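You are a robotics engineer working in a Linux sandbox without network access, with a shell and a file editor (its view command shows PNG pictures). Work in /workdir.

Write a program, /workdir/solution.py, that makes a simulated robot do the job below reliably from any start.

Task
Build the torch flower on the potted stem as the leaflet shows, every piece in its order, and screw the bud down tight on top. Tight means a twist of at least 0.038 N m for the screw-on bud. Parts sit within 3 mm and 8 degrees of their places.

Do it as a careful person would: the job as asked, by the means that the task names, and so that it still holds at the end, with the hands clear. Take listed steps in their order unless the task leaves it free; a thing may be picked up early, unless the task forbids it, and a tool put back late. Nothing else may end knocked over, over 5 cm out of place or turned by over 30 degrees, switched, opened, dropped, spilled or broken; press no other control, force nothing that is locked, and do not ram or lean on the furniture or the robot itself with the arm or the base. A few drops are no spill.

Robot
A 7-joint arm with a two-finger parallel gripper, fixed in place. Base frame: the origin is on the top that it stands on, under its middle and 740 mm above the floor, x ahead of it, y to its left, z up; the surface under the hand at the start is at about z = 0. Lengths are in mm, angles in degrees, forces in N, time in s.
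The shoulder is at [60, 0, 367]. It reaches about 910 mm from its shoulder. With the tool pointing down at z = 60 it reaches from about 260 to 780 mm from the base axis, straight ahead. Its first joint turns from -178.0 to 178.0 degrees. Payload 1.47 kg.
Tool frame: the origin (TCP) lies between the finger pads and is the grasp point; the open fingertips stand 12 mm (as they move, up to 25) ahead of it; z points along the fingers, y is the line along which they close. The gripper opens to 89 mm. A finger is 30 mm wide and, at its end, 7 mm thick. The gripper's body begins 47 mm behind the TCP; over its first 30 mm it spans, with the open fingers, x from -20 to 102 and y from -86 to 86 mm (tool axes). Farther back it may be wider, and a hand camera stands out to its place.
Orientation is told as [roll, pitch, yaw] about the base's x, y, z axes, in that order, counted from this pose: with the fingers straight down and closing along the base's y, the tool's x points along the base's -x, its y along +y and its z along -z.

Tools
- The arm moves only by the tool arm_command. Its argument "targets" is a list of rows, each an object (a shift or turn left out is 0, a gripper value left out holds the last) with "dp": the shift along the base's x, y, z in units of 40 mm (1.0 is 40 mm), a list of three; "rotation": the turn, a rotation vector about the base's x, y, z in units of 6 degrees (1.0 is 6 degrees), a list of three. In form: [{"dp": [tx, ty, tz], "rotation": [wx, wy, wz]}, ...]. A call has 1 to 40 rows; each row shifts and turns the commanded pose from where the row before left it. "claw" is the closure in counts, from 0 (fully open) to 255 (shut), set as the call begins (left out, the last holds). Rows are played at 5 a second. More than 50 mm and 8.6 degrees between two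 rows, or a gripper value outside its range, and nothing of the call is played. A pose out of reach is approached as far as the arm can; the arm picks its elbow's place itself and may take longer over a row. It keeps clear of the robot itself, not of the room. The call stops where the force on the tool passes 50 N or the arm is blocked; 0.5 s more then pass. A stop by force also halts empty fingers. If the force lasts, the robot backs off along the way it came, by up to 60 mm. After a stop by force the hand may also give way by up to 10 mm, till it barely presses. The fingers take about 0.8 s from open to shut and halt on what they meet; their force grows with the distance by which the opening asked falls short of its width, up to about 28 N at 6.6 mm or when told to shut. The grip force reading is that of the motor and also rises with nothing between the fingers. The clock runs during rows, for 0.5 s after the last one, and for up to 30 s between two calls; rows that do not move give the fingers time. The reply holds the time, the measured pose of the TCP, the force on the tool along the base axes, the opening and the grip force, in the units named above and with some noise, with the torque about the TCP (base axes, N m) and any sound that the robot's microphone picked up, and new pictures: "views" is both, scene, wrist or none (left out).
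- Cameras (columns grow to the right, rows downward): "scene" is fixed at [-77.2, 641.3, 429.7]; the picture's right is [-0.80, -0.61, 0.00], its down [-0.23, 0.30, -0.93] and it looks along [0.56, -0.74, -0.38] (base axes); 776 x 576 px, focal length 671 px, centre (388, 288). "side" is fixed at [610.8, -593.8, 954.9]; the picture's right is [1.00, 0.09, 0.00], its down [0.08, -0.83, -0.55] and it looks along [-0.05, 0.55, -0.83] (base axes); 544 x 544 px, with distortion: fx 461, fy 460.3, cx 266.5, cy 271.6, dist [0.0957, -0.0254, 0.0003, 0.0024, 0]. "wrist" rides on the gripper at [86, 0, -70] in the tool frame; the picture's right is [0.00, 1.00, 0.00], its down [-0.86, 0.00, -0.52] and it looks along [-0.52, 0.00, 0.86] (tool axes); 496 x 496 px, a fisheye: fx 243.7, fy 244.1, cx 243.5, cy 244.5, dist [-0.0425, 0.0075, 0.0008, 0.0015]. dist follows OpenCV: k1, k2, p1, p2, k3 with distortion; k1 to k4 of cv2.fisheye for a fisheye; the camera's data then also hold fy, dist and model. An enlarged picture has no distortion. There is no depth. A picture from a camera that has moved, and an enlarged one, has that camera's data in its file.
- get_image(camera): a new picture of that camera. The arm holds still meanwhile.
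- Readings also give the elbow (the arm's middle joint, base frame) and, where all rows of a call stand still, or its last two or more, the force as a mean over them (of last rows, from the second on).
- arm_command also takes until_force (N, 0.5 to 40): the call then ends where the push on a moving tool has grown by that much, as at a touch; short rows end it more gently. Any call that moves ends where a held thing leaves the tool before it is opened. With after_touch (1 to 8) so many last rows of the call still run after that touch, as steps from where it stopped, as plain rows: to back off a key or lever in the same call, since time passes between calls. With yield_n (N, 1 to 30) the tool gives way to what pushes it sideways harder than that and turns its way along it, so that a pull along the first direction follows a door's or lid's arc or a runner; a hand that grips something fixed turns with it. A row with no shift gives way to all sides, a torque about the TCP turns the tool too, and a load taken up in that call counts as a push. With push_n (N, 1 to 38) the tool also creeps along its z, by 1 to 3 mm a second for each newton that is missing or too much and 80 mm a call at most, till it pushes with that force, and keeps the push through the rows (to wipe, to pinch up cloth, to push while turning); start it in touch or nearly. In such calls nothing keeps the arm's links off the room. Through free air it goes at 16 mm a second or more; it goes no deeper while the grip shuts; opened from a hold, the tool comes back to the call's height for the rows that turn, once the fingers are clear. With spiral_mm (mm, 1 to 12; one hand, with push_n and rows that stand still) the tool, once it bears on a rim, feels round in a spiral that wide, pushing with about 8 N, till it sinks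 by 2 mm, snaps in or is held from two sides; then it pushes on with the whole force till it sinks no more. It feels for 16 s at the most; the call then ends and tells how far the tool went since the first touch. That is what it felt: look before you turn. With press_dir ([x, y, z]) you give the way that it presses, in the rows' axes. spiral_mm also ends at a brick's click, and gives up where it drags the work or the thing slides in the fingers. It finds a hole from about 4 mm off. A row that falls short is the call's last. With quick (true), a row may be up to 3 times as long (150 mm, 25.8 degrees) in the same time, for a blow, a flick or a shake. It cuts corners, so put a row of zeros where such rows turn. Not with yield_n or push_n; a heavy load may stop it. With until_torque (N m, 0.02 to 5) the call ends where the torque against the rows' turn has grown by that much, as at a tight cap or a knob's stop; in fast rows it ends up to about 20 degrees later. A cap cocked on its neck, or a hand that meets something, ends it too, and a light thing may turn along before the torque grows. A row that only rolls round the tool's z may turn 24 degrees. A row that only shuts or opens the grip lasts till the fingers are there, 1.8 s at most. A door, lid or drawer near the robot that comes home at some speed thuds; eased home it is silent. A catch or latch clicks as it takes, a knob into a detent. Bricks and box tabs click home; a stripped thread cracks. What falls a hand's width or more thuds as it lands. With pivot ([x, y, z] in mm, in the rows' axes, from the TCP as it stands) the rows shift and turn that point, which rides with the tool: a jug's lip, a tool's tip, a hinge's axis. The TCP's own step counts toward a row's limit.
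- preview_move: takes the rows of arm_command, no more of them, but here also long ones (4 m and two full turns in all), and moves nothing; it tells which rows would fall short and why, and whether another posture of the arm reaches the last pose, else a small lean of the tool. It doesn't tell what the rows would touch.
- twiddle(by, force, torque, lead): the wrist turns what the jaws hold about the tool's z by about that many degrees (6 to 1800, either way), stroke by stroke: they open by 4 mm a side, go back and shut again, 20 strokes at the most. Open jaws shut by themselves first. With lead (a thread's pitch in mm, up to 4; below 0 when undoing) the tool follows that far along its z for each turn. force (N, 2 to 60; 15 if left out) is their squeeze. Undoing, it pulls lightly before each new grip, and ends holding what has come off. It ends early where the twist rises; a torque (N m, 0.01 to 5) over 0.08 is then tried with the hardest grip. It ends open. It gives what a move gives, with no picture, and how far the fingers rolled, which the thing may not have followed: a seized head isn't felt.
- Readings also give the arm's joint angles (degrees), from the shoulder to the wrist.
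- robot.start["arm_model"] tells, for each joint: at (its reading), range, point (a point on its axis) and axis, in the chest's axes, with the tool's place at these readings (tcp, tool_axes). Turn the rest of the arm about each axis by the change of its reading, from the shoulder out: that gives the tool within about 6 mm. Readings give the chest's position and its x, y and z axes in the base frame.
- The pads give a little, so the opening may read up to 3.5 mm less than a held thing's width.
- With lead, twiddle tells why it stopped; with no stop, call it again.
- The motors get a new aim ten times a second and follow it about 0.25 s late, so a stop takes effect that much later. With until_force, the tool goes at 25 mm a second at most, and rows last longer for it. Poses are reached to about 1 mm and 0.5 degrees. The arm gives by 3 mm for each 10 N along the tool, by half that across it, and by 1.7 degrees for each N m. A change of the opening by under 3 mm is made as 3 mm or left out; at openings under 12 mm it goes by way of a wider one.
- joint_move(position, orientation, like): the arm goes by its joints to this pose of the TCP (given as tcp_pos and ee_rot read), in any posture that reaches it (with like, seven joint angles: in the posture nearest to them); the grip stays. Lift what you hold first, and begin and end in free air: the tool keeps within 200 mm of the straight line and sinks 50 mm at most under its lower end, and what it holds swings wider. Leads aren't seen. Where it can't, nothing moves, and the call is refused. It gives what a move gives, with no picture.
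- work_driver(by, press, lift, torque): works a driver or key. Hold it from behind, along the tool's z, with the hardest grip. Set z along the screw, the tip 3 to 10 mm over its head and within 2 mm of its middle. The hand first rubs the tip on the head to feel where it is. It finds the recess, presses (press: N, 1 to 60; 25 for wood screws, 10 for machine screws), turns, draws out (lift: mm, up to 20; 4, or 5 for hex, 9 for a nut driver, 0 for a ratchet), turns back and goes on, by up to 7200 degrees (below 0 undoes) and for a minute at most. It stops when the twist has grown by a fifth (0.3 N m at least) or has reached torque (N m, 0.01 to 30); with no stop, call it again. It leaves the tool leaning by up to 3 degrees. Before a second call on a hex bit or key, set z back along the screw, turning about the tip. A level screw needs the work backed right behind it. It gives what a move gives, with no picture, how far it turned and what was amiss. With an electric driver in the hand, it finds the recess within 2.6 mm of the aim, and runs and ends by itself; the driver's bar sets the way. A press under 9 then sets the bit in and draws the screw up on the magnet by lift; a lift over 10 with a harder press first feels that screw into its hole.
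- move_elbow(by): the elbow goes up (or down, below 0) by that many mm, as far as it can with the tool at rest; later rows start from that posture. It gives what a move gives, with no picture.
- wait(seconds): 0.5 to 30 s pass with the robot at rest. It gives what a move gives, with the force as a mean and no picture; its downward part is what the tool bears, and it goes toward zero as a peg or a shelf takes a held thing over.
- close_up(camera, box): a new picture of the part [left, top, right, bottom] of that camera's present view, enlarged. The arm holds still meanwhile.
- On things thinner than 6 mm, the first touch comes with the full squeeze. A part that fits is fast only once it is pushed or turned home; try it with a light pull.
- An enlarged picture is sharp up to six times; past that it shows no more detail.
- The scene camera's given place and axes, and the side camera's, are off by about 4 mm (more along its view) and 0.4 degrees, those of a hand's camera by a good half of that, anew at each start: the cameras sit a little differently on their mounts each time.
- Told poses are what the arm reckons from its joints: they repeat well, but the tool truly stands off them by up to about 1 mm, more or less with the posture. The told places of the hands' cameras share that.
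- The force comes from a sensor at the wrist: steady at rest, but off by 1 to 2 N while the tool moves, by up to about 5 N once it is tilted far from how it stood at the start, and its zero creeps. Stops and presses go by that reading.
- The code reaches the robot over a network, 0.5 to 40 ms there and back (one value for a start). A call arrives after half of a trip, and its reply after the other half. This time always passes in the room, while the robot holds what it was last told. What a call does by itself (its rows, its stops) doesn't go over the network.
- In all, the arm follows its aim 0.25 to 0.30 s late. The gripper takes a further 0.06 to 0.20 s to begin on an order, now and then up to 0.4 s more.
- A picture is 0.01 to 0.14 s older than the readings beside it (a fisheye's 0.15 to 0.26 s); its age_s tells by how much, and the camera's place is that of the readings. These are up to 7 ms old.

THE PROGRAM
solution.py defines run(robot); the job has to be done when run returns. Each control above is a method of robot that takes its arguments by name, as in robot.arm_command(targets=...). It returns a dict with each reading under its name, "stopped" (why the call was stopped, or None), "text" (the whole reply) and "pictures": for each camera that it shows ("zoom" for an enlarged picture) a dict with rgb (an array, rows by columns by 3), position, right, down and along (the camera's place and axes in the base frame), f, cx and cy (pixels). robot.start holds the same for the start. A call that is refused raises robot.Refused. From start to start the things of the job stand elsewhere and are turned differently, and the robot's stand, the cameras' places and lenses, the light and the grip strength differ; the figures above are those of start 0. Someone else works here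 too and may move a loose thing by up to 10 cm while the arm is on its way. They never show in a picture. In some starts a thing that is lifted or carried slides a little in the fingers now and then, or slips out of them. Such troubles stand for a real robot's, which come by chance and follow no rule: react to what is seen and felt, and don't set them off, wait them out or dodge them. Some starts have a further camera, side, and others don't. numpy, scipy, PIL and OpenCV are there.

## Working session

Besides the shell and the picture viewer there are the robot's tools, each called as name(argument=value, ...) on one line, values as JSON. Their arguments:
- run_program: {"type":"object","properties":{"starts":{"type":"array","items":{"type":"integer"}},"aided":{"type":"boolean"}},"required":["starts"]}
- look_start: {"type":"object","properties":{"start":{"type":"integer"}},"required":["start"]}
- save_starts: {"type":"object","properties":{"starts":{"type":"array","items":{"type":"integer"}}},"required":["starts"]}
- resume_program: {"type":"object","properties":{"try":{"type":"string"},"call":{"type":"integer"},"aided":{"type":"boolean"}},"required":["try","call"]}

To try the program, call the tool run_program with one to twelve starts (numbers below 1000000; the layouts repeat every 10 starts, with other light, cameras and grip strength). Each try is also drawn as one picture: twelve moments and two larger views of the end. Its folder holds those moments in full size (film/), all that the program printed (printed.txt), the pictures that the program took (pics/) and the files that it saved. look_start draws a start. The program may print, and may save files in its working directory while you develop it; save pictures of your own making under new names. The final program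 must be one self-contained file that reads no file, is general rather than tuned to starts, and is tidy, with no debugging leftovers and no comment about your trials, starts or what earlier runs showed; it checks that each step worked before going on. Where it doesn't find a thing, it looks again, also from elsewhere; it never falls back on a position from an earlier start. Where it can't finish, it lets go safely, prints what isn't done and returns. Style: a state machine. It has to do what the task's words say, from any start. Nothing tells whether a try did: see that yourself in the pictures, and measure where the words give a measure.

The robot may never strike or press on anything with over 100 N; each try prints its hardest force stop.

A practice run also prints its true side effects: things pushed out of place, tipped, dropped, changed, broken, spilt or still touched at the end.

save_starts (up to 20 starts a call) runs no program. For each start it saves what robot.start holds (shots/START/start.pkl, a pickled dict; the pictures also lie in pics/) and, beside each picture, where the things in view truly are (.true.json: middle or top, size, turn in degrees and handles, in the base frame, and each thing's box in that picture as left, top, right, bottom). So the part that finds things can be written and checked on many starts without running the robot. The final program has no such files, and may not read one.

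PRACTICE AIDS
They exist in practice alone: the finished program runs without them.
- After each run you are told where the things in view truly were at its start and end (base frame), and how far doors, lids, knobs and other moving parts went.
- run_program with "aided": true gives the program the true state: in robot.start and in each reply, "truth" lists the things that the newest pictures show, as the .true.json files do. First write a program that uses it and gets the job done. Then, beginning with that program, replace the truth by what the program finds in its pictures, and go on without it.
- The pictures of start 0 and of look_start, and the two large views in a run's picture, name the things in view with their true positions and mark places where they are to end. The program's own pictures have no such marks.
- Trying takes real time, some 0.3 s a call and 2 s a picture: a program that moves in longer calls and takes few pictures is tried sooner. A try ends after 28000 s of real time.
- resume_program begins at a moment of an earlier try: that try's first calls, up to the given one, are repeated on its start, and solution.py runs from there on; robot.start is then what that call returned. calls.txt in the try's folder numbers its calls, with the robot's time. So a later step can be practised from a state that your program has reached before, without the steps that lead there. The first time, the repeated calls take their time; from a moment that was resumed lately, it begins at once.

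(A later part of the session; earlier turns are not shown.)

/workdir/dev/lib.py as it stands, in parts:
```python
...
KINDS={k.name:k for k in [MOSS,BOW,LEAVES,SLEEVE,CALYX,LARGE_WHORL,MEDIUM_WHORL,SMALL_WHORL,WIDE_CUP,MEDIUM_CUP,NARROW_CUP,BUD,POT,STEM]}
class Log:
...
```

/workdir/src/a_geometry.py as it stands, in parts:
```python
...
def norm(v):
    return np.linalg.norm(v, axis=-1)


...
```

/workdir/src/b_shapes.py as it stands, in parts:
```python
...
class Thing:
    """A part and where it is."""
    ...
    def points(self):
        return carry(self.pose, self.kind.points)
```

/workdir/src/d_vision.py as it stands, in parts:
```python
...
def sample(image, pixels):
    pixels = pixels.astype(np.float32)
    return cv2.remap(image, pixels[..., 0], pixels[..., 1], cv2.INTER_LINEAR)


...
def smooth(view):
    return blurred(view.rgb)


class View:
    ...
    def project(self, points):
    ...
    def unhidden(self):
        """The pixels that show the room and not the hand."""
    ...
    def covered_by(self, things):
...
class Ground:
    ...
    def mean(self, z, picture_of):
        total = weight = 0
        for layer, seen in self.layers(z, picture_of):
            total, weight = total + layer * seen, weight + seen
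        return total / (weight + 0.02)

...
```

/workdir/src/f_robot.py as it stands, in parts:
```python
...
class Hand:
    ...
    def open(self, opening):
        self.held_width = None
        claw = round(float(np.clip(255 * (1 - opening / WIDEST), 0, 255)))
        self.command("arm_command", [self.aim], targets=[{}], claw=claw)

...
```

```bash
cd /workdir && cat src/d_vision.py
```

```text
# ---------------------------------------------------------------------------------------------
# Seeing.  Parts are found by colour, then their meshes are drawn onto the pictures' edges.
# ---------------------------------------------------------------------------------------------

WOOD = np.array([0.18, -0.35])
CLOTH, WALL = 85.0, 1000.0  # the heights given to what is neither wood nor a part


def above(value, level, softness):
    return np.clip((value - level) / softness + 0.5, 0, 1)


def colour_map(a, b, colour):
    """How well the log chroma a (red to green) and b (blue to green) suit a colour family."""
    off_wood = b + 1.95 * a
    if colour == "green":
        return above(-a, -0.02, 0.15) * above(-off_wood, 0.5, 0.3) * above(-b, 0.1, 0.2)
    if colour == "yellow":
        return above(a, 0.02, 0.1) * above(-off_wood, 0.42, 0.3)
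    if colour == "pink":
        return above(off_wood, 0.65, 0.3) * above(b, -0.25, 0.2)
    if colour == "beige":
        return (above(off_wood, 0.05, 0.06) * above(-off_wood, -0.5, 0.2) * above(a, 0.085, 0.04)
                * above(a + b, -0.115, 0.08) * above(-a, -0.33, 0.08))
    if colour == "clay":
        return above(a, 0.45, 0.2) * above(-b, 0.25, 0.2) * above(off_wood, 0.3, 0.2)
    if colour == "pot":
        soil = above(-abs(a + 0.02), -0.11, 0.06) * above(-abs(b + 0.06), -0.15, 0.08)
        return np.maximum(colour_map(a, b, "clay"), soil)
    if colour == "stem":
        return np.maximum(colour_map(a, b, "green"), above(b, -0.2, 0.15) * above(-a, -0.2, 0.1))
    if colour == "blue":
        return above(b - a, 0.15, 0.1) * above(b, 0, 0.1)
    return above(a, 0.07, 0.04) * above(-b, 0.21, 0.06) * above(-abs(off_wood), -0.35, 0.1)


def sample(image, pixels):
    pixels = pixels.astype(np.float32)
    return cv2.remap(image, pixels[..., 0], pixels[..., 1], cv2.INTER_LINEAR)


def disc(radius):
    return cv2.getStructuringElement(cv2.MORPH_ELLIPSE, (2 * int(radius) + 1,) * 2)


class Lens:
    """What is learnt about the hand camera: its true seat and its colour cast."""

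    def __init__(self):
        self.seat, self.cast, self.calibrated = np.eye(4), np.zeros(2), False

    def learn_cast(self, views):
        wood = np.concatenate([view.chroma(smooth(view))[view.colour("wood") * view.unhidden() > 0.5]
                               for view in views])
        if len(wood):
            self.cast = self.cast + np.median(wood, 0) - WOOD


def blurred(rgb):
    return cv2.GaussianBlur(rgb.astype(np.float32), (0, 0), 0.8)


@functools.lru_cache(12)
def smooth(view):
    return blurred(view.rgb)


class View:
    """A picture of the hand camera, with the tool's pose and opening when it was taken."""

    def __init__(self, picture, tool, opening, lens):
        self.rgb, self.tool, self.opening, self.lens = picture["rgb"], tool, opening, lens
        self.size = np.array(self.rgb.shape[1::-1])
        self.focal = np.array([picture["f"], picture.get("fy", picture["f"])])
        self.centre = np.array([picture["cx"], picture["cy"]]) - 0.5
        fisheye = picture.get("model") == "fisheye"
        self.fisheye = np.r_[picture["dist"][::-1], 1] if fisheye else None
        self.maps = {}

    @property
    def pose(self):
        return self.tool @ CAMERA @ self.lens.seat

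    @property
    def eye(self):
        return self.pose[:3, 3]

    def project(self, points):
        where = self.pose
        p = (points - where[:3, 3]) @ where[:3, :3]
        if self.fisheye is None:
            return p[..., :2] / np.maximum(p[..., 2:], 1) * self.focal + self.centre
        off_axis = norm(p[..., :2]) + 1e-9
        angle = np.arctan2(off_axis, p[..., 2])
        scale = angle * np.polyval(self.fisheye, angle ** 2) / off_axis
        return p[..., :2] * scale[..., None] * self.focal + self.centre

    def rays(self, pixels):
        p = (pixels - self.centre) / self.focal
        depth = np.ones(p.shape[:-1])
        if self.fisheye is not None:
            angle = off_axis = norm(p) + 1e-9
            for _ in range(6):
                angle = off_axis / np.polyval(self.fisheye, angle ** 2)
            depth = off_axis / np.tan(angle)
        return unit(np.concatenate([p, depth[..., None]], -1)) @ self.pose[:3, :3].T

    def on_level(self, pixels, z):
        rays = self.rays(pixels)
        return self.eye + rays * (z - self.eye[2]) / np.minimum(rays[..., 2:], -0.05)

    def pixel_size(self, point):
        across = unit(np.cross(point - self.eye, self.pose[:3, 0]))
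        return 1 / (norm(self.project(point + across) - self.project(point)) + 1e-9)

    def chroma(self, rgb):
        log = np.log(rgb + 4)
        return log[..., ::2] - log[..., 1:2] - self.lens.cast.astype(np.float32)

    def colour(self, colour):
        if self.maps.get(colour, (None,))[0] is not self.lens.cast:
            lit = above(smooth(self).max(-1), 30 if colour == "beige" else 7, 6)
            share = colour_map(*np.moveaxis(self.chroma(smooth(self)), -1, 0), colour) * lit
            self.maps[colour] = self.lens.cast, np.uint8(255 * share)
        return self.maps[colour][1] / np.float32(255)

    def behind_hand(self, points):
        return behind_hand(carry(inverse(self.tool), points), self.opening,
                           (CAMERA @ self.lens.seat)[:3, 3])

    def unhidden(self):
        """The pixels that show the room and not the hand."""
        if "room" not in self.maps:
            rays = self.rays(lattice(*(np.arange(2, n, 4) for n in self.size)))
            shown = ~self.behind_hand(self.eye + 300 * rays) & (rays @ self.pose[:3, 2] > 0.5)
            shown = cv2.erode(shown.reshape(self.size[0] // 4, -1).T.astype(np.uint8), disc(1))
            self.maps["room"] = cv2.resize(shown, tuple(self.size))
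        return self.maps["room"]

    def shows(self, point):
        return sample(self.unhidden(), self.project(point)[None, None])[0, 0] > 0.5

    def silhouette(self, mesh, where):
        """The mesh's pixels, the places of its vertices and which of its quads face one way."""
        pixels = self.project(carry(where, mesh.vertices))
        corners = pixels[mesh.quads]
        one, other = corners[:, 2] - corners[:, 0], corners[:, 3] - corners[:, 1]
        facing = one[:, 0] * other[:, 1] > one[:, 1] * other[:, 0]
        mask = np.zeros(self.size[::-1], np.uint8)
        near = (corners.max(1) > 0).all(1) & (corners.min(1) < self.size).all(1)
        for quad in np.round(np.clip(corners[facing & near], -2000, 2000) * 16).astype(np.int32):
            cv2.fillConvexPoly(mask, quad, 1, cv2.LINE_8, 4)
        return mask, pixels, facing

    def covered_by(self, things):
        bits = np.packbits(np.zeros(self.size[::-1], np.uint8))
        for thing in things:
            key = (thing.kind.name, thing.pose.tobytes())
            if key not in self.maps:
                self.maps[key] = np.packbits(self.silhouette(thing.kind.mesh, thing.pose)[0])
            bits |= self.maps[key]
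        return cv2.dilate(np.unpackbits(bits, count=self.size.prod()).reshape(self.size[::-1]), disc(3))


def behind_hand(points, opening, eye=CAMERA[:3, 3]):
    """Which points, given in the tool's frame, the hand hides from its camera."""
    way = points - eye + 1e-9
    hidden = np.zeros(points.shape[:-1], bool)
    for low, high in np.concatenate([finger_boxes(opening), BODY_BOXES[:2]]):
        a, b = (low - 0.7 - eye) / way, (high + 0.7 - eye) / way
        enter, leave = np.minimum(a, b).max(-1), np.maximum(a, b).min(-1)
        hidden |= (enter < leave) & (enter > 0) & (enter < 1)
    return hidden


def outline(view, mesh, where, blocked):
    """Visible points of a mesh's outline, with their pixels and outward normals."""
    mask, pixels, facing = view.silhouette(mesh, where)
    turning = np.flatnonzero(facing[mesh.neighbours[:, 0]] != facing[mesh.neighbours[:, 1]])
    runs = np.diff(pixels[mesh.edges[turning]], axis=1)[:, 0]
    lengths = np.minimum(norm(runs), 2000) + 1e-9
    ends = np.cumsum(lengths)
    marks = np.arange(1, lengths.sum(), np.clip(math.sqrt(mask.sum()) / 25, 2, 6))
    i = np.searchsorted(ends, marks)
    back = ((ends[i] - marks) / lengths[i])[:, None]
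    first, second = mesh.vertices[mesh.edges[turning[i]].T]
    points = carry(where, first * back + second * (1 - back))
    at, normals = view.project(points), unit(runs[i][:, ::-1] * [1, -1])
    inward = pixels[mesh.quads[mesh.neighbours[turning[i]]]].mean((1, 2)) - at
    normals *= -np.sign(np.sum(normals * inward, -1, keepdims=True))
    outer, inner = (tuple(np.clip(np.round(at + step * normals), 0, view.size - 1).astype(int).T[::-1])
                    for step in (2.2, -2.0))
    seen = ((at > 4) & (at < view.size - 5)).all(1) & (mask[inner] > mask[outer]) & (blocked[outer] == 0)
    seen &= ~view.behind_hand(points)
    return points[seen], at[seen], normals[seen]


def edge_planes(view, kind, where, reach, blocked):
    """Looks for the picture's edge within reach (mm) of each point of the outline.

    Returns rows of: the point, the direction in which its edge was sought, how far away it
    lies (mm), how plain it is (0 to 1) and the size of a pixel there.
    """
    points, at, normals = outline(view, kind.mesh, where, blocked)
    if len(points) < 5:
        return np.zeros((0, 9))
    pull = np.stack([np.sum((view.project(points + 0.1 * e) - at) * normals, -1) * 10
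                     for e in np.eye(3)], -1)
    pixel = 1 / (norm(pull) + 1e-9)
    span = max(2, math.ceil(reach / np.median(pixel))) + 3
    steps = np.arange(-span, span + 1.0)
    lines = at[:, None] + normals[:, None] * steps[:, None]
    side = normals[:, None, ::-1] * [1.2, -1.2]
    profile = sum(sample(smooth(view), lines + k * side) for k in (-1, 0, 1)) / 3
    slope = norm(profile[:, 2:] - profile[:, :-2])
    before, here, after = slope[:, :-2], slope[:, 1:-1], slope[:, 2:]
    colour = sample(view.colour(kind.colour), lines)
    inside, outside = colour[:, :-4], colour[:, 4:]
    plain = (here >= before) & (here > after)
    plain = plain * here / (here + 8) * (0.04 + 0.3 * inside + 0.66 * np.maximum(inside - outside, 0))
    best = np.arange(len(at)), (plain * np.exp(-(steps[2:-2] / (span - 2)) ** 2)).argmax(1)
    bulge = np.minimum(before[best] - 2 * here[best] + after[best], -1e-6)
    offset = steps[2:-2][best[1]] + np.clip((before[best] - after[best]) / (2 * bulge), -0.5, 0.5)
    return np.c_[points, unit(pull), offset * pixel, plain[best], pixel]


def robust_step(columns, rows, reach, known, spread):
    """The change of the unknowns that best closes the gaps, heeding what is known of them."""
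    gaps, noise = rows[:, 6], np.hypot(0.25, 0.7 * rows[:, 8])
    step = np.zeros(len(known))
    for _ in range(4):
        miss = (gaps - columns @ step) / np.maximum(0.35 * reach, noise)
        weight = rows[:, 7] / (3 * noise ** 2 * (1 + miss ** 2))
        step = np.linalg.solve(columns.T @ (columns * weight[:, None]) + np.diag(spread ** -2.0),
                               columns.T @ (weight * gaps) - known / spread ** 2)
    return step


class Fit(Thing):
    """A part's pose, drawn onto the edges of pictures from a guess.

    spread: how far the guess may be off, as turns (degrees) and shifts (mm) along the frame's axes.
    match:  the share of the visible outline that lies on an edge of the part's colour.
    Each of several pictures may be off by a little shift of its own, as the arm's readings are.
    """

    def __init__(self, kind, guess, views, reach, spread, others=(), frame=np.eye(4)):
        super().__init__(kind, guess)
        start, axes, self.match = self.middle, frame[:3, :3], 0.0
        slack = [0.2 + norm(start - view.eye) / 1000 if views[1:] else 0.01 for view in views]
        spread = np.r_[np.radians(spread[:3]), spread[3:], np.repeat(slack, 3)]
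        blocked, shifts = [view.covered_by(others) for view in views], np.zeros((len(views), 3))
        for reach in np.geomspace(reach, 0.6, 4 + int(reach)):
            found = [edge_planes(view, kind, shifted(self.pose, shift), reach, mask)
                     for view, shift, mask in zip(views, shifts, blocked)]
            if sum(map(len, found)) < 12:
                self.match = 0.0
                return
            rows, middle = np.concatenate(found), self.middle
            columns = np.c_[np.cross(rows[:, :3] - middle, rows[:, 3:6]) @ axes, rows[:, 3:6] @ axes,
                            block_diag(*(edges[:, 3:6] for edges in found))]
            known = np.r_[rotation_vector(self.pose[:3, :3] @ guess[:3, :3].T) @ axes,
                          (middle - start) @ axes, shifts.ravel()]
            step = robust_step(columns, rows, reach, known, spread)
            self.pose = (pose(middle + axes @ step[3:6], rotation(axes @ step[:3]))
                         @ shifted(self.pose, -middle))
            shifts += step[6:].reshape(-1, 3)
            close = np.abs(rows[:, 6] - columns @ step) < 0.4 + 0.7 * rows[:, 8]
            self.match = np.mean(close * np.minimum(rows[:, 7] / 0.15, 1))


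def match_of(fit):
    return fit.match


def upright_fit(spread, rise=0.01):
    """The spread for a thing that stands upright."""
    return 0.01, 0.01, 0.01, spread, spread, rise


def calibrate(lens, pot, sightings):
    """Finds the camera's true seat, and the pot, from pictures of the stem and the pot."""
    total = np.zeros(8)
    spread = np.r_[[math.radians(0.3)] * 3, [2.5] * 3, 10, 10]
    for reach in (7, 5, 4, 3, 2, 1, 0.6, 0.5):
        rows, columns = [], []
        for kind, view in sightings:
            found = edge_planes(view, kind, pot, reach, view.covered_by(()))
            ways, axes = found[:, 3:6], view.pose[:3, :3]
            rows.append(found)
            columns.append(np.c_[-np.cross(found[:, :3] - view.eye, ways) @ axes,
                                 -ways @ axes, ways[:, :2]])
        rows, columns = np.concatenate(rows), np.concatenate(columns)
        step = robust_step(columns, rows, reach, total, spread)
        total += step
        lens.seat, pot = pose(total[3:6], rotation(total[:3])), shifted(pot, (*step[6:], 0))
    return pot


def blobs(view, colour, others=()):
    """Patches of a colour on the wood: (middle, radius, area, log chroma of their pixels)."""
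    room = view.unhidden() * (1 - view.covered_by(others))
    colour_share = view.colour(colour) * room
    if colour == "beige":
        colour_share = cv2.blur(colour_share, (7, 7))
    mask = (colour_share > 0.5).astype(np.uint8)
    count, labels, stats, _ = cv2.connectedComponentsWithStats(cv2.dilate(mask, disc(2)))
    found = []
    for label in range(1, count):
        x, y, width, height, area = stats[label]
        if area < 30:
            continue
        window = np.s_[max(y - 8, 0):y + height + 8, max(x - 8, 0):x + width + 8]
        own = (labels[window] == label).astype(np.uint8)
        ring = (cv2.dilate(own, disc(6)) - cv2.dilate(own, disc(2))) * room[window]
        on_wood = np.sum(ring * view.colour("wood")[window]) / (ring.sum() + 1)
        if on_wood < 0.1:
            continue
        rows, columns = np.nonzero(own & mask[window])
        points = view.on_level(np.c_[columns + window[1].start, rows + window[0].start], 22)
        middle = (points.min(0) + points.max(0)) / 2
        area = len(points) * view.pixel_size(middle) ** 2
        radius = norm(points - middle).max()
        faint = area < 300 or np.sum(ring * colour_share[window]) > 0.17 * ring.sum()
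        least = 40 if on_wood > 0.4 else 1200 if colour in ("pink", "green") else math.inf
        if least < area < 30000 and not (colour == "beige" and faint):
            found.append((middle, radius, area, view.chroma(blurred(view.rgb[window]))[rows, columns]))
    return found


def worth_enlarging(view, known, around):
    """Balls (middle, radius) that hold the patches which may be parts or the pot."""
    sizes = {"green": (0, 200), "yellow": (0, 70), "pink": (0, 250), "beige": (11, 45), "pot": (35, 90)}
    patches = [middle for colour, (least, most) in sizes.items()
               for middle, radius, _, _ in blobs(view, colour, known if colour != "pot" else ())
               if least < radius < most and norm((middle - view.eye)[:2]) < 520
               and (around is None or norm((middle - around)[:2]) < 220)]
    patches, tiles = np.reshape(patches, (-1, 3)), []
    while len(patches) and len(tiles) < 9:
        together = norm(patches[:, None] - patches) < 100
        group = together[(together.sum(1) - norm(patches - view.eye) / 1000).argmax()]
        middle = (patches[group].min(0) + patches[group].max(0)) / 2
        tiles.append((middle, norm(patches[group] - middle).max() + 70))
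        patches = patches[~group]
    return tiles


def orientations(kind):
    """Turns that cover every way in which a part may lie."""
    count = np.arange(300)
    lean, towards = np.degrees(np.arccos(1 - count / 149.6)), count * 137.508
    keep = lean < (95 if kind.two_way else 181)
    tips = turn(np.c_[np.cos(np.radians(towards)), np.sin(np.radians(towards)), 0 * lean], lean)
    yaws = np.arange(0, 360 / kind.folds - 1, 12 if kind.folds < 3 else 15) if kind.folds else [0]
    return (tips[keep, None] @ turn(UP, yaws)).reshape(-1, 4, 4) @ pose(-kind.middle)


def guesses(kind, views, middle, radius, others):
    """The poses around a place whose silhouettes best cover the part's colour in all views."""
    side, cell = 32, kind.cell
    across = np.arange(-radius, radius, max(cell, 2.0))
    places = lattice(middle[0] + across, middle[1] + across, np.arange(5, 48, max(cell, 2.0)))
    half = int((1.42 * radius + 30) / cell) + side // 2 + 2
    frames, votes = [], 0
    for view in views:
        away = unit(middle - view.eye)
        frame = pose(view.eye, squared_up([view.pose[:3, 0] - away * (away @ view.pose[:3, 0]),
                                           np.cross(away, view.pose[:3, 0]), away]))
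        depth = norm(middle - view.eye)
        steps = (np.arange(4 * half) + 0.5 - 2 * half) * cell / 2
        pixels = view.project(carry(frame, lattice(steps, steps, [depth]))).reshape(4 * half, -1, 2)
        valid = view.unhidden() * (1 - view.covered_by(others))
        evidence = cv2.resize(sample((2 * view.colour(kind.colour) - 1) * valid, pixels),
                              (2 * half, 2 * half), interpolation=cv2.INTER_AREA)
        local = carry(inverse(frame), places)
        spots = np.round(local[:, :2] / local[:, 2:] * depth / cell).astype(int) + half
        spots = np.clip(spots, side // 2, 2 * half - side // 2 - 1)
        votes = votes + cv2.dilate(evidence, disc(2))[spots[:, 0], spots[:, 1]]
        frames.append((frame, depth, evidence, spots))
    likely = np.flatnonzero(votes > max(0.75 * np.max(votes), 0.9))
    if not len(likely):
        return []
    turns = orientations(kind)
    likely = likely[::1 + len(likely) * len(turns) // 12_000_000]
    points = np.float32(kind.points[::1 + len(kind.points) // 900])
    scores = 0
    for frame, depth, evidence, spots in frames:
        local = carry(np.float32(inverse(frame) @ pose(middle) @ turns), points)
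        cells = np.clip(local[..., :2] / local[..., 2:] * float(depth / cell) + side / 2, 0, side - 1)
        shapes = np.zeros((len(turns), side, side), np.float32)
        shapes[(np.arange(len(turns))[:, None], *cells.astype(np.int8).transpose(2, 0, 1))] = 1
        shapes = shapes.reshape(-1, side)
        grown = cv2.dilate(shapes, np.ones((3, 3)))
        shapes = (shapes + cv2.erode(grown, np.ones((3, 3)))) / 2
        corners, which = np.unique(spots[likely] - side // 2, axis=0, return_inverse=True)
        windows = np.lib.stride_tricks.sliding_window_view(evidence, (side, side))
        windows = windows[corners[:, 0], corners[:, 1]].reshape(len(corners), -1)
        score = shapes.reshape(len(turns), -1) @ (windows + 0.25 * np.abs(windows)).T
        score -= 0.6 * (grown - shapes).reshape(len(turns), -1) @ np.maximum(windows, 0).T
        scores = scores + score[:, which.ravel()]
    lowest = np.float32((turns[:, 2, :3] @ points.T).min(1) + turns[:, 2, 3])[:, None] + np.float32(places[likely, 2])
    scores[(lowest < -5 - cell) | (lowest > BOARD_TOP + 10 + cell)] = -np.inf
    poses = pose(places[likely[scores.argmax(1)]]) @ turns
    scores, chosen = scores.max(1), []
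    order = np.argsort(-scores)[:np.isfinite(scores).sum()]
    standing = order[tilt(turns[order]) < 1]
    for candidates, most in ((standing, 2), (order[scores[order] > max(0, 0.7 * scores.max())][:300], 7)):
        for i in candidates:
            if len(chosen) < most and all(misfit(kind, poses[i], other)[1] > 22 for other in chosen):
                chosen.append(poses[i])
    return chosen


def spins(kind):
    """The turns about the bore that leave a part looking the same."""
    count = kind.folds or 36
    return turn(UP, np.arange(count) * 360 / count)


def flips(kind):
    over = pose(kind.middle) @ turn(EY, 180) @ pose(-kind.middle)
    return np.array([np.eye(4), over][:1 + kind.two_way])


def misfit(kind, p, q):
    """How far (mm, degrees) two poses of a part are from looking the same."""
    moves = inverse(p) @ q @ (spins(kind)[:, None] @ flips(kind)).reshape(-1, 4, 4)
    angles = angle_between(moves, np.eye(4)) if kind.folds else tilt(moves)
    return norm(carry(moves[0], kind.middle[None])[0] - kind.middle), angles.min()


def stands_out(thing, views, others):
    """Tells whether the colour of a part ends at its outline, as it would not on a cloth."""
    beyond = total = 0
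    for view in views:
        mask = view.silhouette(thing.kind.mesh, thing.pose)[0]
        ring = cv2.dilate(mask, disc(3 + 3 / view.pixel_size(thing.middle))) - cv2.dilate(mask, disc(1))
        ring = ring * view.unhidden() * (1 - view.covered_by(others))
        beyond, total = beyond + np.sum(ring * view.colour(thing.kind.colour)), total + ring.sum()
    return beyond < 0.35 * total


def closest(views, point):
    """The views that show a point, the sharpest first."""
    return sorted((view for view in views if view.shows(point)), key=lambda view: view.pixel_size(point))


def find_stem(top, pot, views):
    """The fit of the stem's top where the pot was, or a very good one close by, or None."""
    best = near = Fit(top, pot, views, 1.6, upright_fit(1, 0.5))
    if near.match < 0.78:
        for guess in shifted(pot, lattice(np.arange(-9, 10, 3), np.arange(-9, 10, 3), [0])):
            if all(view.shows(guess[:3, 3] + STEM_TOP * UP) for view in views):
                best = max(best, Fit(top, guess, views, 2.5, upright_fit(2, 0.5)), key=match_of)
    best = best if best.match > near.match + 0.05 else near
    return best if best.match > (0.55 if distance(best.pose, pot) < 3 else 0.8) else None


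def find_part(kind, views, others, around=None, enough=0.6):
    """The best fit of a part among the coloured patches that other things don't explain."""
    patches = [(norm(patch[0] - view.eye), view, *patch) for view in views
               for patch in blobs(view, kind.colour, others)]
    tried, best = [], None
    for _, view, middle, radius, area, chroma in sorted(patches, key=lambda patch: patch[0]):
        own_area = area * np.mean(norm(chroma - kind.tint) < 0.25 + 0.15 * norm(kind.tint))
        if own_area < 0.1 * kind.extent ** 2 or not 0.4 * kind.extent < radius < 220:
            continue
        if around is not None and norm(middle[:2] - around[:2]) > 160 + radius:
            continue
        if any(norm(middle - place) < 0.5 * size + 12 for place, size in tried):
            continue
        spaced = []
        for candidate in [view] + closest(views, middle):
            if all(norm(candidate.eye - taken.eye) > 25 for taken in spaced):
                spaced.append(candidate)
        if len(spaced) < 2:
            continue
        tried.append((middle, radius))
        roam = max(radius - 0.6 * kind.extent, 0) + 22
        for guess in guesses(kind, spaced[:3], middle, roam, others):
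            stands = tilt(guess) < 1
            fit = Fit(kind, guess, spaced[:4], 1.5 + 0.8 * kind.cell,
                      (0.5, 0.5, 15, 10, 10, 10) if stands else (15, 15, 15, 10, 10, 10), others)
            resting = -5 < fit.points[:, 2].min() < BOARD_TOP + 14
            merit = fit.match + 0.05 * (tilt(fit.pose) < 3)
            if resting and merit > enough and stands_out(fit, spaced[:4], others):
                best, enough = fit, merit
            if enough > 0.95:
                return best
    return best


class Ground:
    """Pictures laid out on level planes, for the things that are found from above."""

    CELL, START, COUNT = 4.0, -1000.0, 520

    def __init__(self, views):
        self.views = views
        self.steps = self.START + self.CELL * np.arange(self.COUNT)

    def layers(self, z, picture_of):
        """For each view, one of its maps laid on the level z, and how well it sees each cell."""
        points = lattice(self.steps, self.steps, [z]).reshape(self.COUNT, self.COUNT, 3)
        for view in self.views:
            pixels = view.project(points)
            seen = sample(view.unhidden(), pixels) * (view.eye[2] / norm(points - view.eye)) ** 3
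            yield sample(picture_of(view), pixels), seen.astype(np.float32)

    def mean(self, z, picture_of):
        total = weight = 0
        for layer, seen in self.layers(z, picture_of):
            total, weight = total + layer * seen, weight + seen
        return total / (weight + 0.02)

    def place(self, scores):
        return self.steps[list(np.unravel_index(scores.argmax(), scores.shape))]

    def pots(self, flower):
        """The likeliest places of the pot, by its colours and those of the pieces on its stem."""
        radii = np.hypot(*np.mgrid[-19:20, -19:20]) * self.CELL
        inside, outside = (radii < POT_RADIUS) & (radii > 20), (radii > 56) & (radii < 72)
        kernel = inside / inside.sum() - 2 * outside / outside.sum()
        scores = cv2.filter2D(self.mean(SOIL, lambda view: view.colour("pot")), -1, kernel)
        for piece in flower:
            kernel = np.zeros(radii.shape)
            kernel[tuple(np.round(piece.points[:, :2] / self.CELL + 19).astype(int).T)] = 1
            shares = self.mean(piece.middle[2], lambda view: view.colour(piece.kind.colour))
            scores += cv2.filter2D(shares, -1, kernel / kernel.sum())
        for _ in range(4):
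            best = np.unravel_index(scores.argmax(), scores.shape)
            yield pose((*self.place(scores), 0))
            cv2.circle(scores, best[::-1], 12, -1, -1)

    def boards(self, close_views):
        """The boards, as (pose, half sizes): rectangles of wood that is lighter than around it."""
        def shade(view):
            wood = cv2.erode(view.colour("wood"), disc(1))
            return np.dstack([np.log(smooth(view)[..., 1] + 4), wood])

        slopes, weight = 0, 0.05
        for layer, seen in self.layers(BOARD_TOP, shade):
            seen = cv2.erode(seen * layer[..., 1], disc(1))
            slope = np.dstack(np.gradient(layer[..., 0]))
            slope *= (0.15 / np.maximum(norm(slope), 0.15) * seen)[..., None]
            slopes, weight = slopes + slope, weight + seen
        slopes = (slopes / weight[..., None]).astype(np.float32)
        found = []
        for _ in BOARD_SIZES:
            options = [self.rectangle(slopes, yaw) for yaw in np.arange(0, 90, 3.0)]
            yaw = max(options, key=lambda option: option[0])[3]
            options = [self.rectangle(slopes, yaw + more) for more in np.arange(-2, 2.1, 0.5)]
            score, where, halves, _ = max(options, key=lambda option: option[0])
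            if score > 0.02:
                views = closest(close_views + self.views, where[:3, 3])[:8]
                fit = Fit(board_top(halves), where, views, 5, (0.01, 0.01, 1.5, 4, 4, 0.01))
                found.append((fit.pose, halves))
                local = carry(inverse(where), lattice(self.steps, self.steps, [0]))[:, :2]
                slopes[(np.abs(local) < halves + 10).all(1).reshape(slopes.shape[:2])] = 0
        return found

    def rectangle(self, slopes, yaw):
        frame, size = turn(UP, yaw), (self.COUNT, self.COUNT)
        cells = (carry(frame, lattice(self.steps, self.steps, [0]))[:, 1::-1] - self.START) / self.CELL
        turned = sample(slopes, cells.reshape(size + (2,))) @ frame[:2, :2].astype(np.float32)
        options = []
        for sides in (*BOARD_SIZES, *(sides[::-1] for sides in BOARD_SIZES)):
            nx, ny = (round(side / self.CELL) for side in sides)
            along_y, along_x = cv2.blur(turned[..., 0], (ny, 1)), cv2.blur(turned[..., 1], (1, nx))
            edges = [np.roll(along_y, nx // 2, 0), -np.roll(along_y, nx // 2 - nx, 0),
                     np.roll(along_x, ny // 2, 1), -np.roll(along_x, ny // 2 - ny, 1)]
            scores = (sum(np.sqrt(np.maximum(edge, 0)) for edge in edges) / 4) ** 2
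            middle = self.place(scores) + np.array([nx % 2, ny % 2]) * self.CELL / 2
            options.append((scores.max(), frame @ pose((*middle, 0)), np.array(sides) / 2, yaw))
        return max(options, key=lambda option: option[0])

    def furniture(self):
        """Heights of what is neither wood nor a part: cloths are low, the rest counts as wall."""
        def seen_as(*colours):
            best = 0
            for layer, seen in self.layers(0, lambda view: sum(map(view.colour, colours))):
                best = np.maximum(best, cv2.blur(layer, (3, 3)) * (seen > 0.08))
            return (best > 0.6).astype(np.uint8)

        taken = cv2.morphologyEx(1 - seen_as("wood"), cv2.MORPH_OPEN, disc(9))
        cloth = cv2.morphologyEx(seen_as("yellow", "blue"), cv2.MORPH_OPEN, disc(5))
        return np.where(cv2.dilate(cloth, disc(4)), CLOTH * cv2.dilate(taken, disc(4)), WALL * taken)
```

```bash
cd /workdir && cat dev/lib.py dev/snap.py dev/t55.py dev/ed.py; ls runs | tr '\n' ' ' | tail -c 900
```

```text
import glob,pickle,sys,time,json
for f in sorted(glob.glob('/workdir/src/[a-z]_*.py')): exec(compile(open(f).read(),f,'exec'))
sys.path.insert(0,'/workdir/dev'); from sheet import sheet
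np.set_printoptions(precision=2, suppress=True, linewidth=170)
def mkview(l,lens):
    p=l['pic']; told=pose(p['position'],squared_up([p['right'],p['down'],p['along']]))
    v=View(p,told@inverse(CAMERA),l['last']['grip_width'],lens); v.tag=l['tag']; return v
def overlay(v,things,im=None,col=(0,255,255)):
    im=v.rgb.copy() if im is None else im
    for t in things:
        for p in outline(v,t.kind.mesh,t.pose,np.zeros(v.size[::-1],np.uint8))[1]: im[int(round(p[1])),int(round(p[0]))]=col; im[int(round(p[1]))+1,int(round(p[0]))]=col
    return im
KINDS={k.name:k for k in [MOSS,BOW,LEAVES,SLEEVE,CALYX,LARGE_WHORL,MEDIUM_WHORL,SMALL_WHORL,WIDE_CUP,MEDIUM_CUP,NARROW_CUP,BUD,POT,STEM]}
class Log:
    def __init__(s,name):
        d=glob.glob(f'/workdir/runs/{name}*')[-1]; s.d=pickle.load(open(d+'/log.pkl','rb')); s.lens=Lens(); s.lens.seat=s.d['seat']; s.lens.cast=s.d['cast']; s.c={}
        s.n=len(s.d['views']); s.fits=s.d['fits']
    def __getitem__(s,i):
        if i not in s.c:
            r=s.d['views'][i]; v=View({**r['pic'],'rgb':cv2.imdecode(r['pic']['rgb'],1)},r['tool'],r['opening'],s.lens); v.id=i; v.truth=r['truth']; v.state=r['state']; s.c[i]=v
        return s.c[i]
    def wide(s,i): return s.d['views'][i]['pic'].get('model')=='fisheye'
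    def showfits(s,ids,out='/workdir/v/a.png',cols=4,size=400):
        ims=[];lab=[]
        for i in ids:
            f=s.fits[i]
            for j in f['views']:
                k=KINDS[f['kind']]
                im=overlay(s[j],[Thing(k,f['guess'])],col=(0,0,255)); ims.append(overlay(s[j],[Thing(k,f['pose'])],im)); lab.append(f"#{i} v{j} {f['kind']} {f['match']:.2f}")
        sheet(ims,out,cols,size,lab)
EX=np.eye(3)[0]
exec(open('/workdir/dev/lib.py').read())
import os; os.chdir('/tmp'); exec(open('/workdir/dev/dbg.py').read()); LOG=sys.stdout; T0=time.time()
class R: n=0
def snap(run,n,state='choose',k=0):
    d=sorted(glob.glob(f'/workdir/runs/{run}*'))[-1]
    S=[s for s in pickle.load(open(d+'/snaps.pkl','rb')) if s[1]==state and s[2]==int(n)]
    job=J[0]=thaw(S[k][3],R()); job.hand.robot=Spy.__new__(Spy); job.hand.robot.n=0
    return job
def hmap(room,thing,r=70):
    c=Room.cells(thing.middle); im=room.near[c[0]-r:c[0]+r,c[1]-r:c[1]+r]
    im=cv2.applyColorMap(np.uint8(np.clip(np.sqrt(im)*16,0,255)),cv2.COLORMAP_JET)
    x,y=Room.cells(thing.points); im[x-c[0]+r,y-c[1]+r]=(255,255,255)
    return cv2.resize(im,None,fx=4,fy=4,interpolation=0)[::-1,::-1,::-1]
def refix(job,run):
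    L=Log(run); V=[]
    for i in range(1,L.n):
        if L.d['views'][i]['state']!='survey': break
        V.append(L[i])
    g=Ground([v for v in V if v.fisheye is not None]); job.state_name='survey'
    job.fixed=Room.fixtures(g.furniture(),g.boards([v for v in V if v.fisheye is None][:-6]),job.plant()+job.loose)
exec(open('/workdir/dev/snap.py').read())
for a in sys.argv[1:]:
    r,n=a.split(':'); n=int(n); L=Log(r); job=snap(r,n,'survey'); job.hand.lens=L.lens
    f=next(f for f in L.fits if f['state']=='survey' and f['n']==n and f['kind']=='pot'); i=f['views'][0] if f['views'] else None
    lo=hi=i
    while lo>1 and L.d['views'][lo-1]['state']=='survey': lo-=1
    k=0; V=[]
    for j in range(lo,L.n):
        k+=L.wide(j)
        if k>13 or L.d['views'][j]['state']!='survey': break
        V.append(L[j])
    W=[v for v in V if v.fisheye is not None]; T=[v for v in V if v.fisheye is None]; job.state_name='survey'
    truth=[u['centre'] for v in V for u in v.truth or [] if 'pot' in u['name']][0]; LOG=open('/dev/null','w'); FITS.clear()
    t0=time.time(); ok=job.find_pot(Ground(W),T+W); print(a,ok,f1(job.pot[:2,3]-truth[:2]),f'{time.time()-t0:.0f}s',[(f['kind'][:3],round(float(f['match']),2),round(norm(f['guess'][:2,3]-truth[:2]))) for f in FITS])
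def sub(p, *pairs):
    p='/workdir/'+p; s=open(p).read()
    for a,b in pairs:
        if isinstance(a,tuple): a=s[s.index(a[0]):s.index(a[1], s.index(a[0])) if a[1] else None]
        assert a in s, a
        s=s.replace(a,b,1)
    open(p,'w').write(s)
 009_start20 009_start21 009_start22 009_start23 009_start24 009_start25 009_start26 009_start27 009_start28 009_start29 010_start33 010_start37 011_start33 012_start33 013_start23 014_start23 015_start23 015_start37 016_start43 016_start45 017_start43 018_start43 019_start43 020_start43 021_start43 022_start43 023_start43 024_start43 025_start43 026_start40 026_start41 026_start42 026_start44 026_start46 026_start47 026_start48 026_start49 026_start53 026_start55 027_start40 028_start61 028_start63 028_start64 029_start65 029_start66 029_start67 030_start60 030_start68 030_start69 031_start76 031_start77 031_start78 032_start0 033_start86 033_start87 033_start89 034_start80 034_start81 034_start82 034_start83 035_start84 035_start85 035_start88 035_start91 036_start91 037_start84 037_start87 038_start92 038_start95 039_start92 039_start95 040_start84 040_start87 041_start84 041_start87 
```

```bash
cd /workdir && cat > dev/t56.py <<'EOF'
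exec(open('/workdir/dev/lib.py').read())
good,bad=[],[]
for r in sys.argv[1:]:
    L=Log(r)
    for i,f in enumerate(L.fits):
        if f['state'] in('survey','search') and f['kind'] in KINDS and f['kind'] not in('pot','stem') and f['match']>0.5:
            t=Thing(KINDS[f['kind']],f['pose']); V=[L[j] for j in f['views']]
            T=[u for v in V for u in v.truth or [] if u['name']==f['kind']]
            e=min([norm(u['centre']-t.middle) for u in T] or [999])
            others=[Thing(KINDS[n],p) for n,p in f['others']]
            sh=[]
            for v in V:
                px=v.project(t.points[::5])[None]
                sh.append(float(sample(v.unhidden()*(1-v.covered_by(others)),px).mean()))
            (good if e<8 else bad).append((round(sum(sh),2),r,i,f['kind'],round(float(f['match']),2),round(e),np.round(sh,2).tolist()))
    L.c.clear(); smooth.cache_clear()
good.sort(); bad.sort()
print(len(good)); [print(g) for g in good[:8]]; print(len(bad)); [print(b) for b in bad[::max(1,len(bad)//25)]]
EOF
python dev/t56.py 041_start84 041_start87 033_start86 033_start87 033_start89 034_start80 034_start81 034_start82 034_start83 035_start85 035_start88 035_start91
```

```text
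451
(1.54, '034_start83', 24, 'small whorl', 0.96, 2, [0.21, 0.32, 1.0])
(1.57, '034_start82', 29, 'small whorl', 0.96, 3, [0.15, 1.0, 0.42])
(1.62, '033_start89', 8, 'leaf pair', 0.57, 6, [0.34, 0.25, 0.83, 0.2])
(1.7, '035_start91', 33, 'small whorl', 0.98, 2, [0.15, 0.75, 0.8])
(1.74, '034_start82', 27, 'small whorl', 0.53, 7, [0.2, 1.0, 0.54])
(1.74, '035_start91', 28, 'small whorl', 0.65, 3, [0.17, 0.75, 0.82])
(1.84, '033_start86', 8, 'leaf pair', 0.85, 2, [0.52, 0.06, 1.0, 0.26])
(1.85, '033_start86', 11, 'leaf pair', 1.0, 1, [0.53, 0.06, 1.0, 0.26])
150
(0.2, '041_start87', 448, 'medium petal cup', 0.57, 286, [0.18, 0.0, 0.02])
(0.47, '041_start84', 469, 'medium petal cup', 0.67, 274, [0.47, 0.0])
(0.53, '041_start84', 471, 'medium petal cup', 0.54, 268, [0.53, 0.0])
(0.58, '041_start87', 234, 'stem sleeve', 0.67, 67, [0.2, 0.38, 0.0])
(0.65, '041_start84', 495, 'medium petal cup', 0.55, 232, [0.64, 0.01, 0.0, 0.0])
(0.74, '035_start91', 174, 'stem sleeve', 0.53, 136, [0.74, 0.0, 0.0, 0.0])
(0.82, '035_start85', 107, 'stem sleeve', 0.59, 150, [0.82, 0.0, 0.0, 0.0])
(0.98, '033_start87', 152, 'narrow petal cup', 0.51, 1200, [0.98, 0.0])
(1.16, '041_start84', 676, 'screw-on bud', 0.6, 210, [0.62, 0.54])
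(1.23, '041_start84', 681, 'screw-on bud', 0.56, 205, [0.63, 0.61])
(1.31, '033_start87', 67, 'ribbon bow', 0.54, 214, [0.31, 1.0])
(1.4, '041_start87', 442, 'medium petal cup', 0.52, 176, [0.47, 0.93])
(1.46, '033_start87', 144, 'narrow petal cup', 0.59, 670, [0.53, 0.93])
(1.51, '041_start87', 438, 'medium petal cup', 0.53, 186, [0.56, 0.95])
(1.56, '041_start84', 663, 'screw-on bud', 0.56, 239, [1.0, 0.56])
(1.96, '033_start86', 145, 'narrow petal cup', 0.51, 1143, [0.96, 1.0])
(2.0, '033_start87', 116, 'narrow petal cup', 0.53, 1074, [1.0, 1.0])
(2.0, '033_start87', 131, 'narrow petal cup', 0.53, 1077, [1.0, 1.0])
(2.11, '041_start87', 275, 'calyx', 0.5, 215, [0.88, 0.82, 0.4])
(2.83, '033_start86', 75, 'medium petal cup', 0.61, 8, [0.59, 0.64, 0.59, 1.0])
(3.0, '034_start81', 100, 'narrow petal cup', 0.56, 9, [1.0, 1.0, 1.0])
(3.0, '035_start85', 79, 'narrow petal cup', 0.52, 12, [1.0, 1.0, 1.0])
(3.12, '034_start82', 34, 'wide petal cup', 0.53, 385, [1.0, 0.52, 0.6, 1.0])
(3.25, '034_start80', 102, 'narrow petal cup', 0.53, 11, [1.0, 1.0, 1.0, 0.25])
(3.59, '041_start87', 110, 'narrow petal cup', 0.59, 12, [1.0, 1.0, 0.59, 1.0])
```

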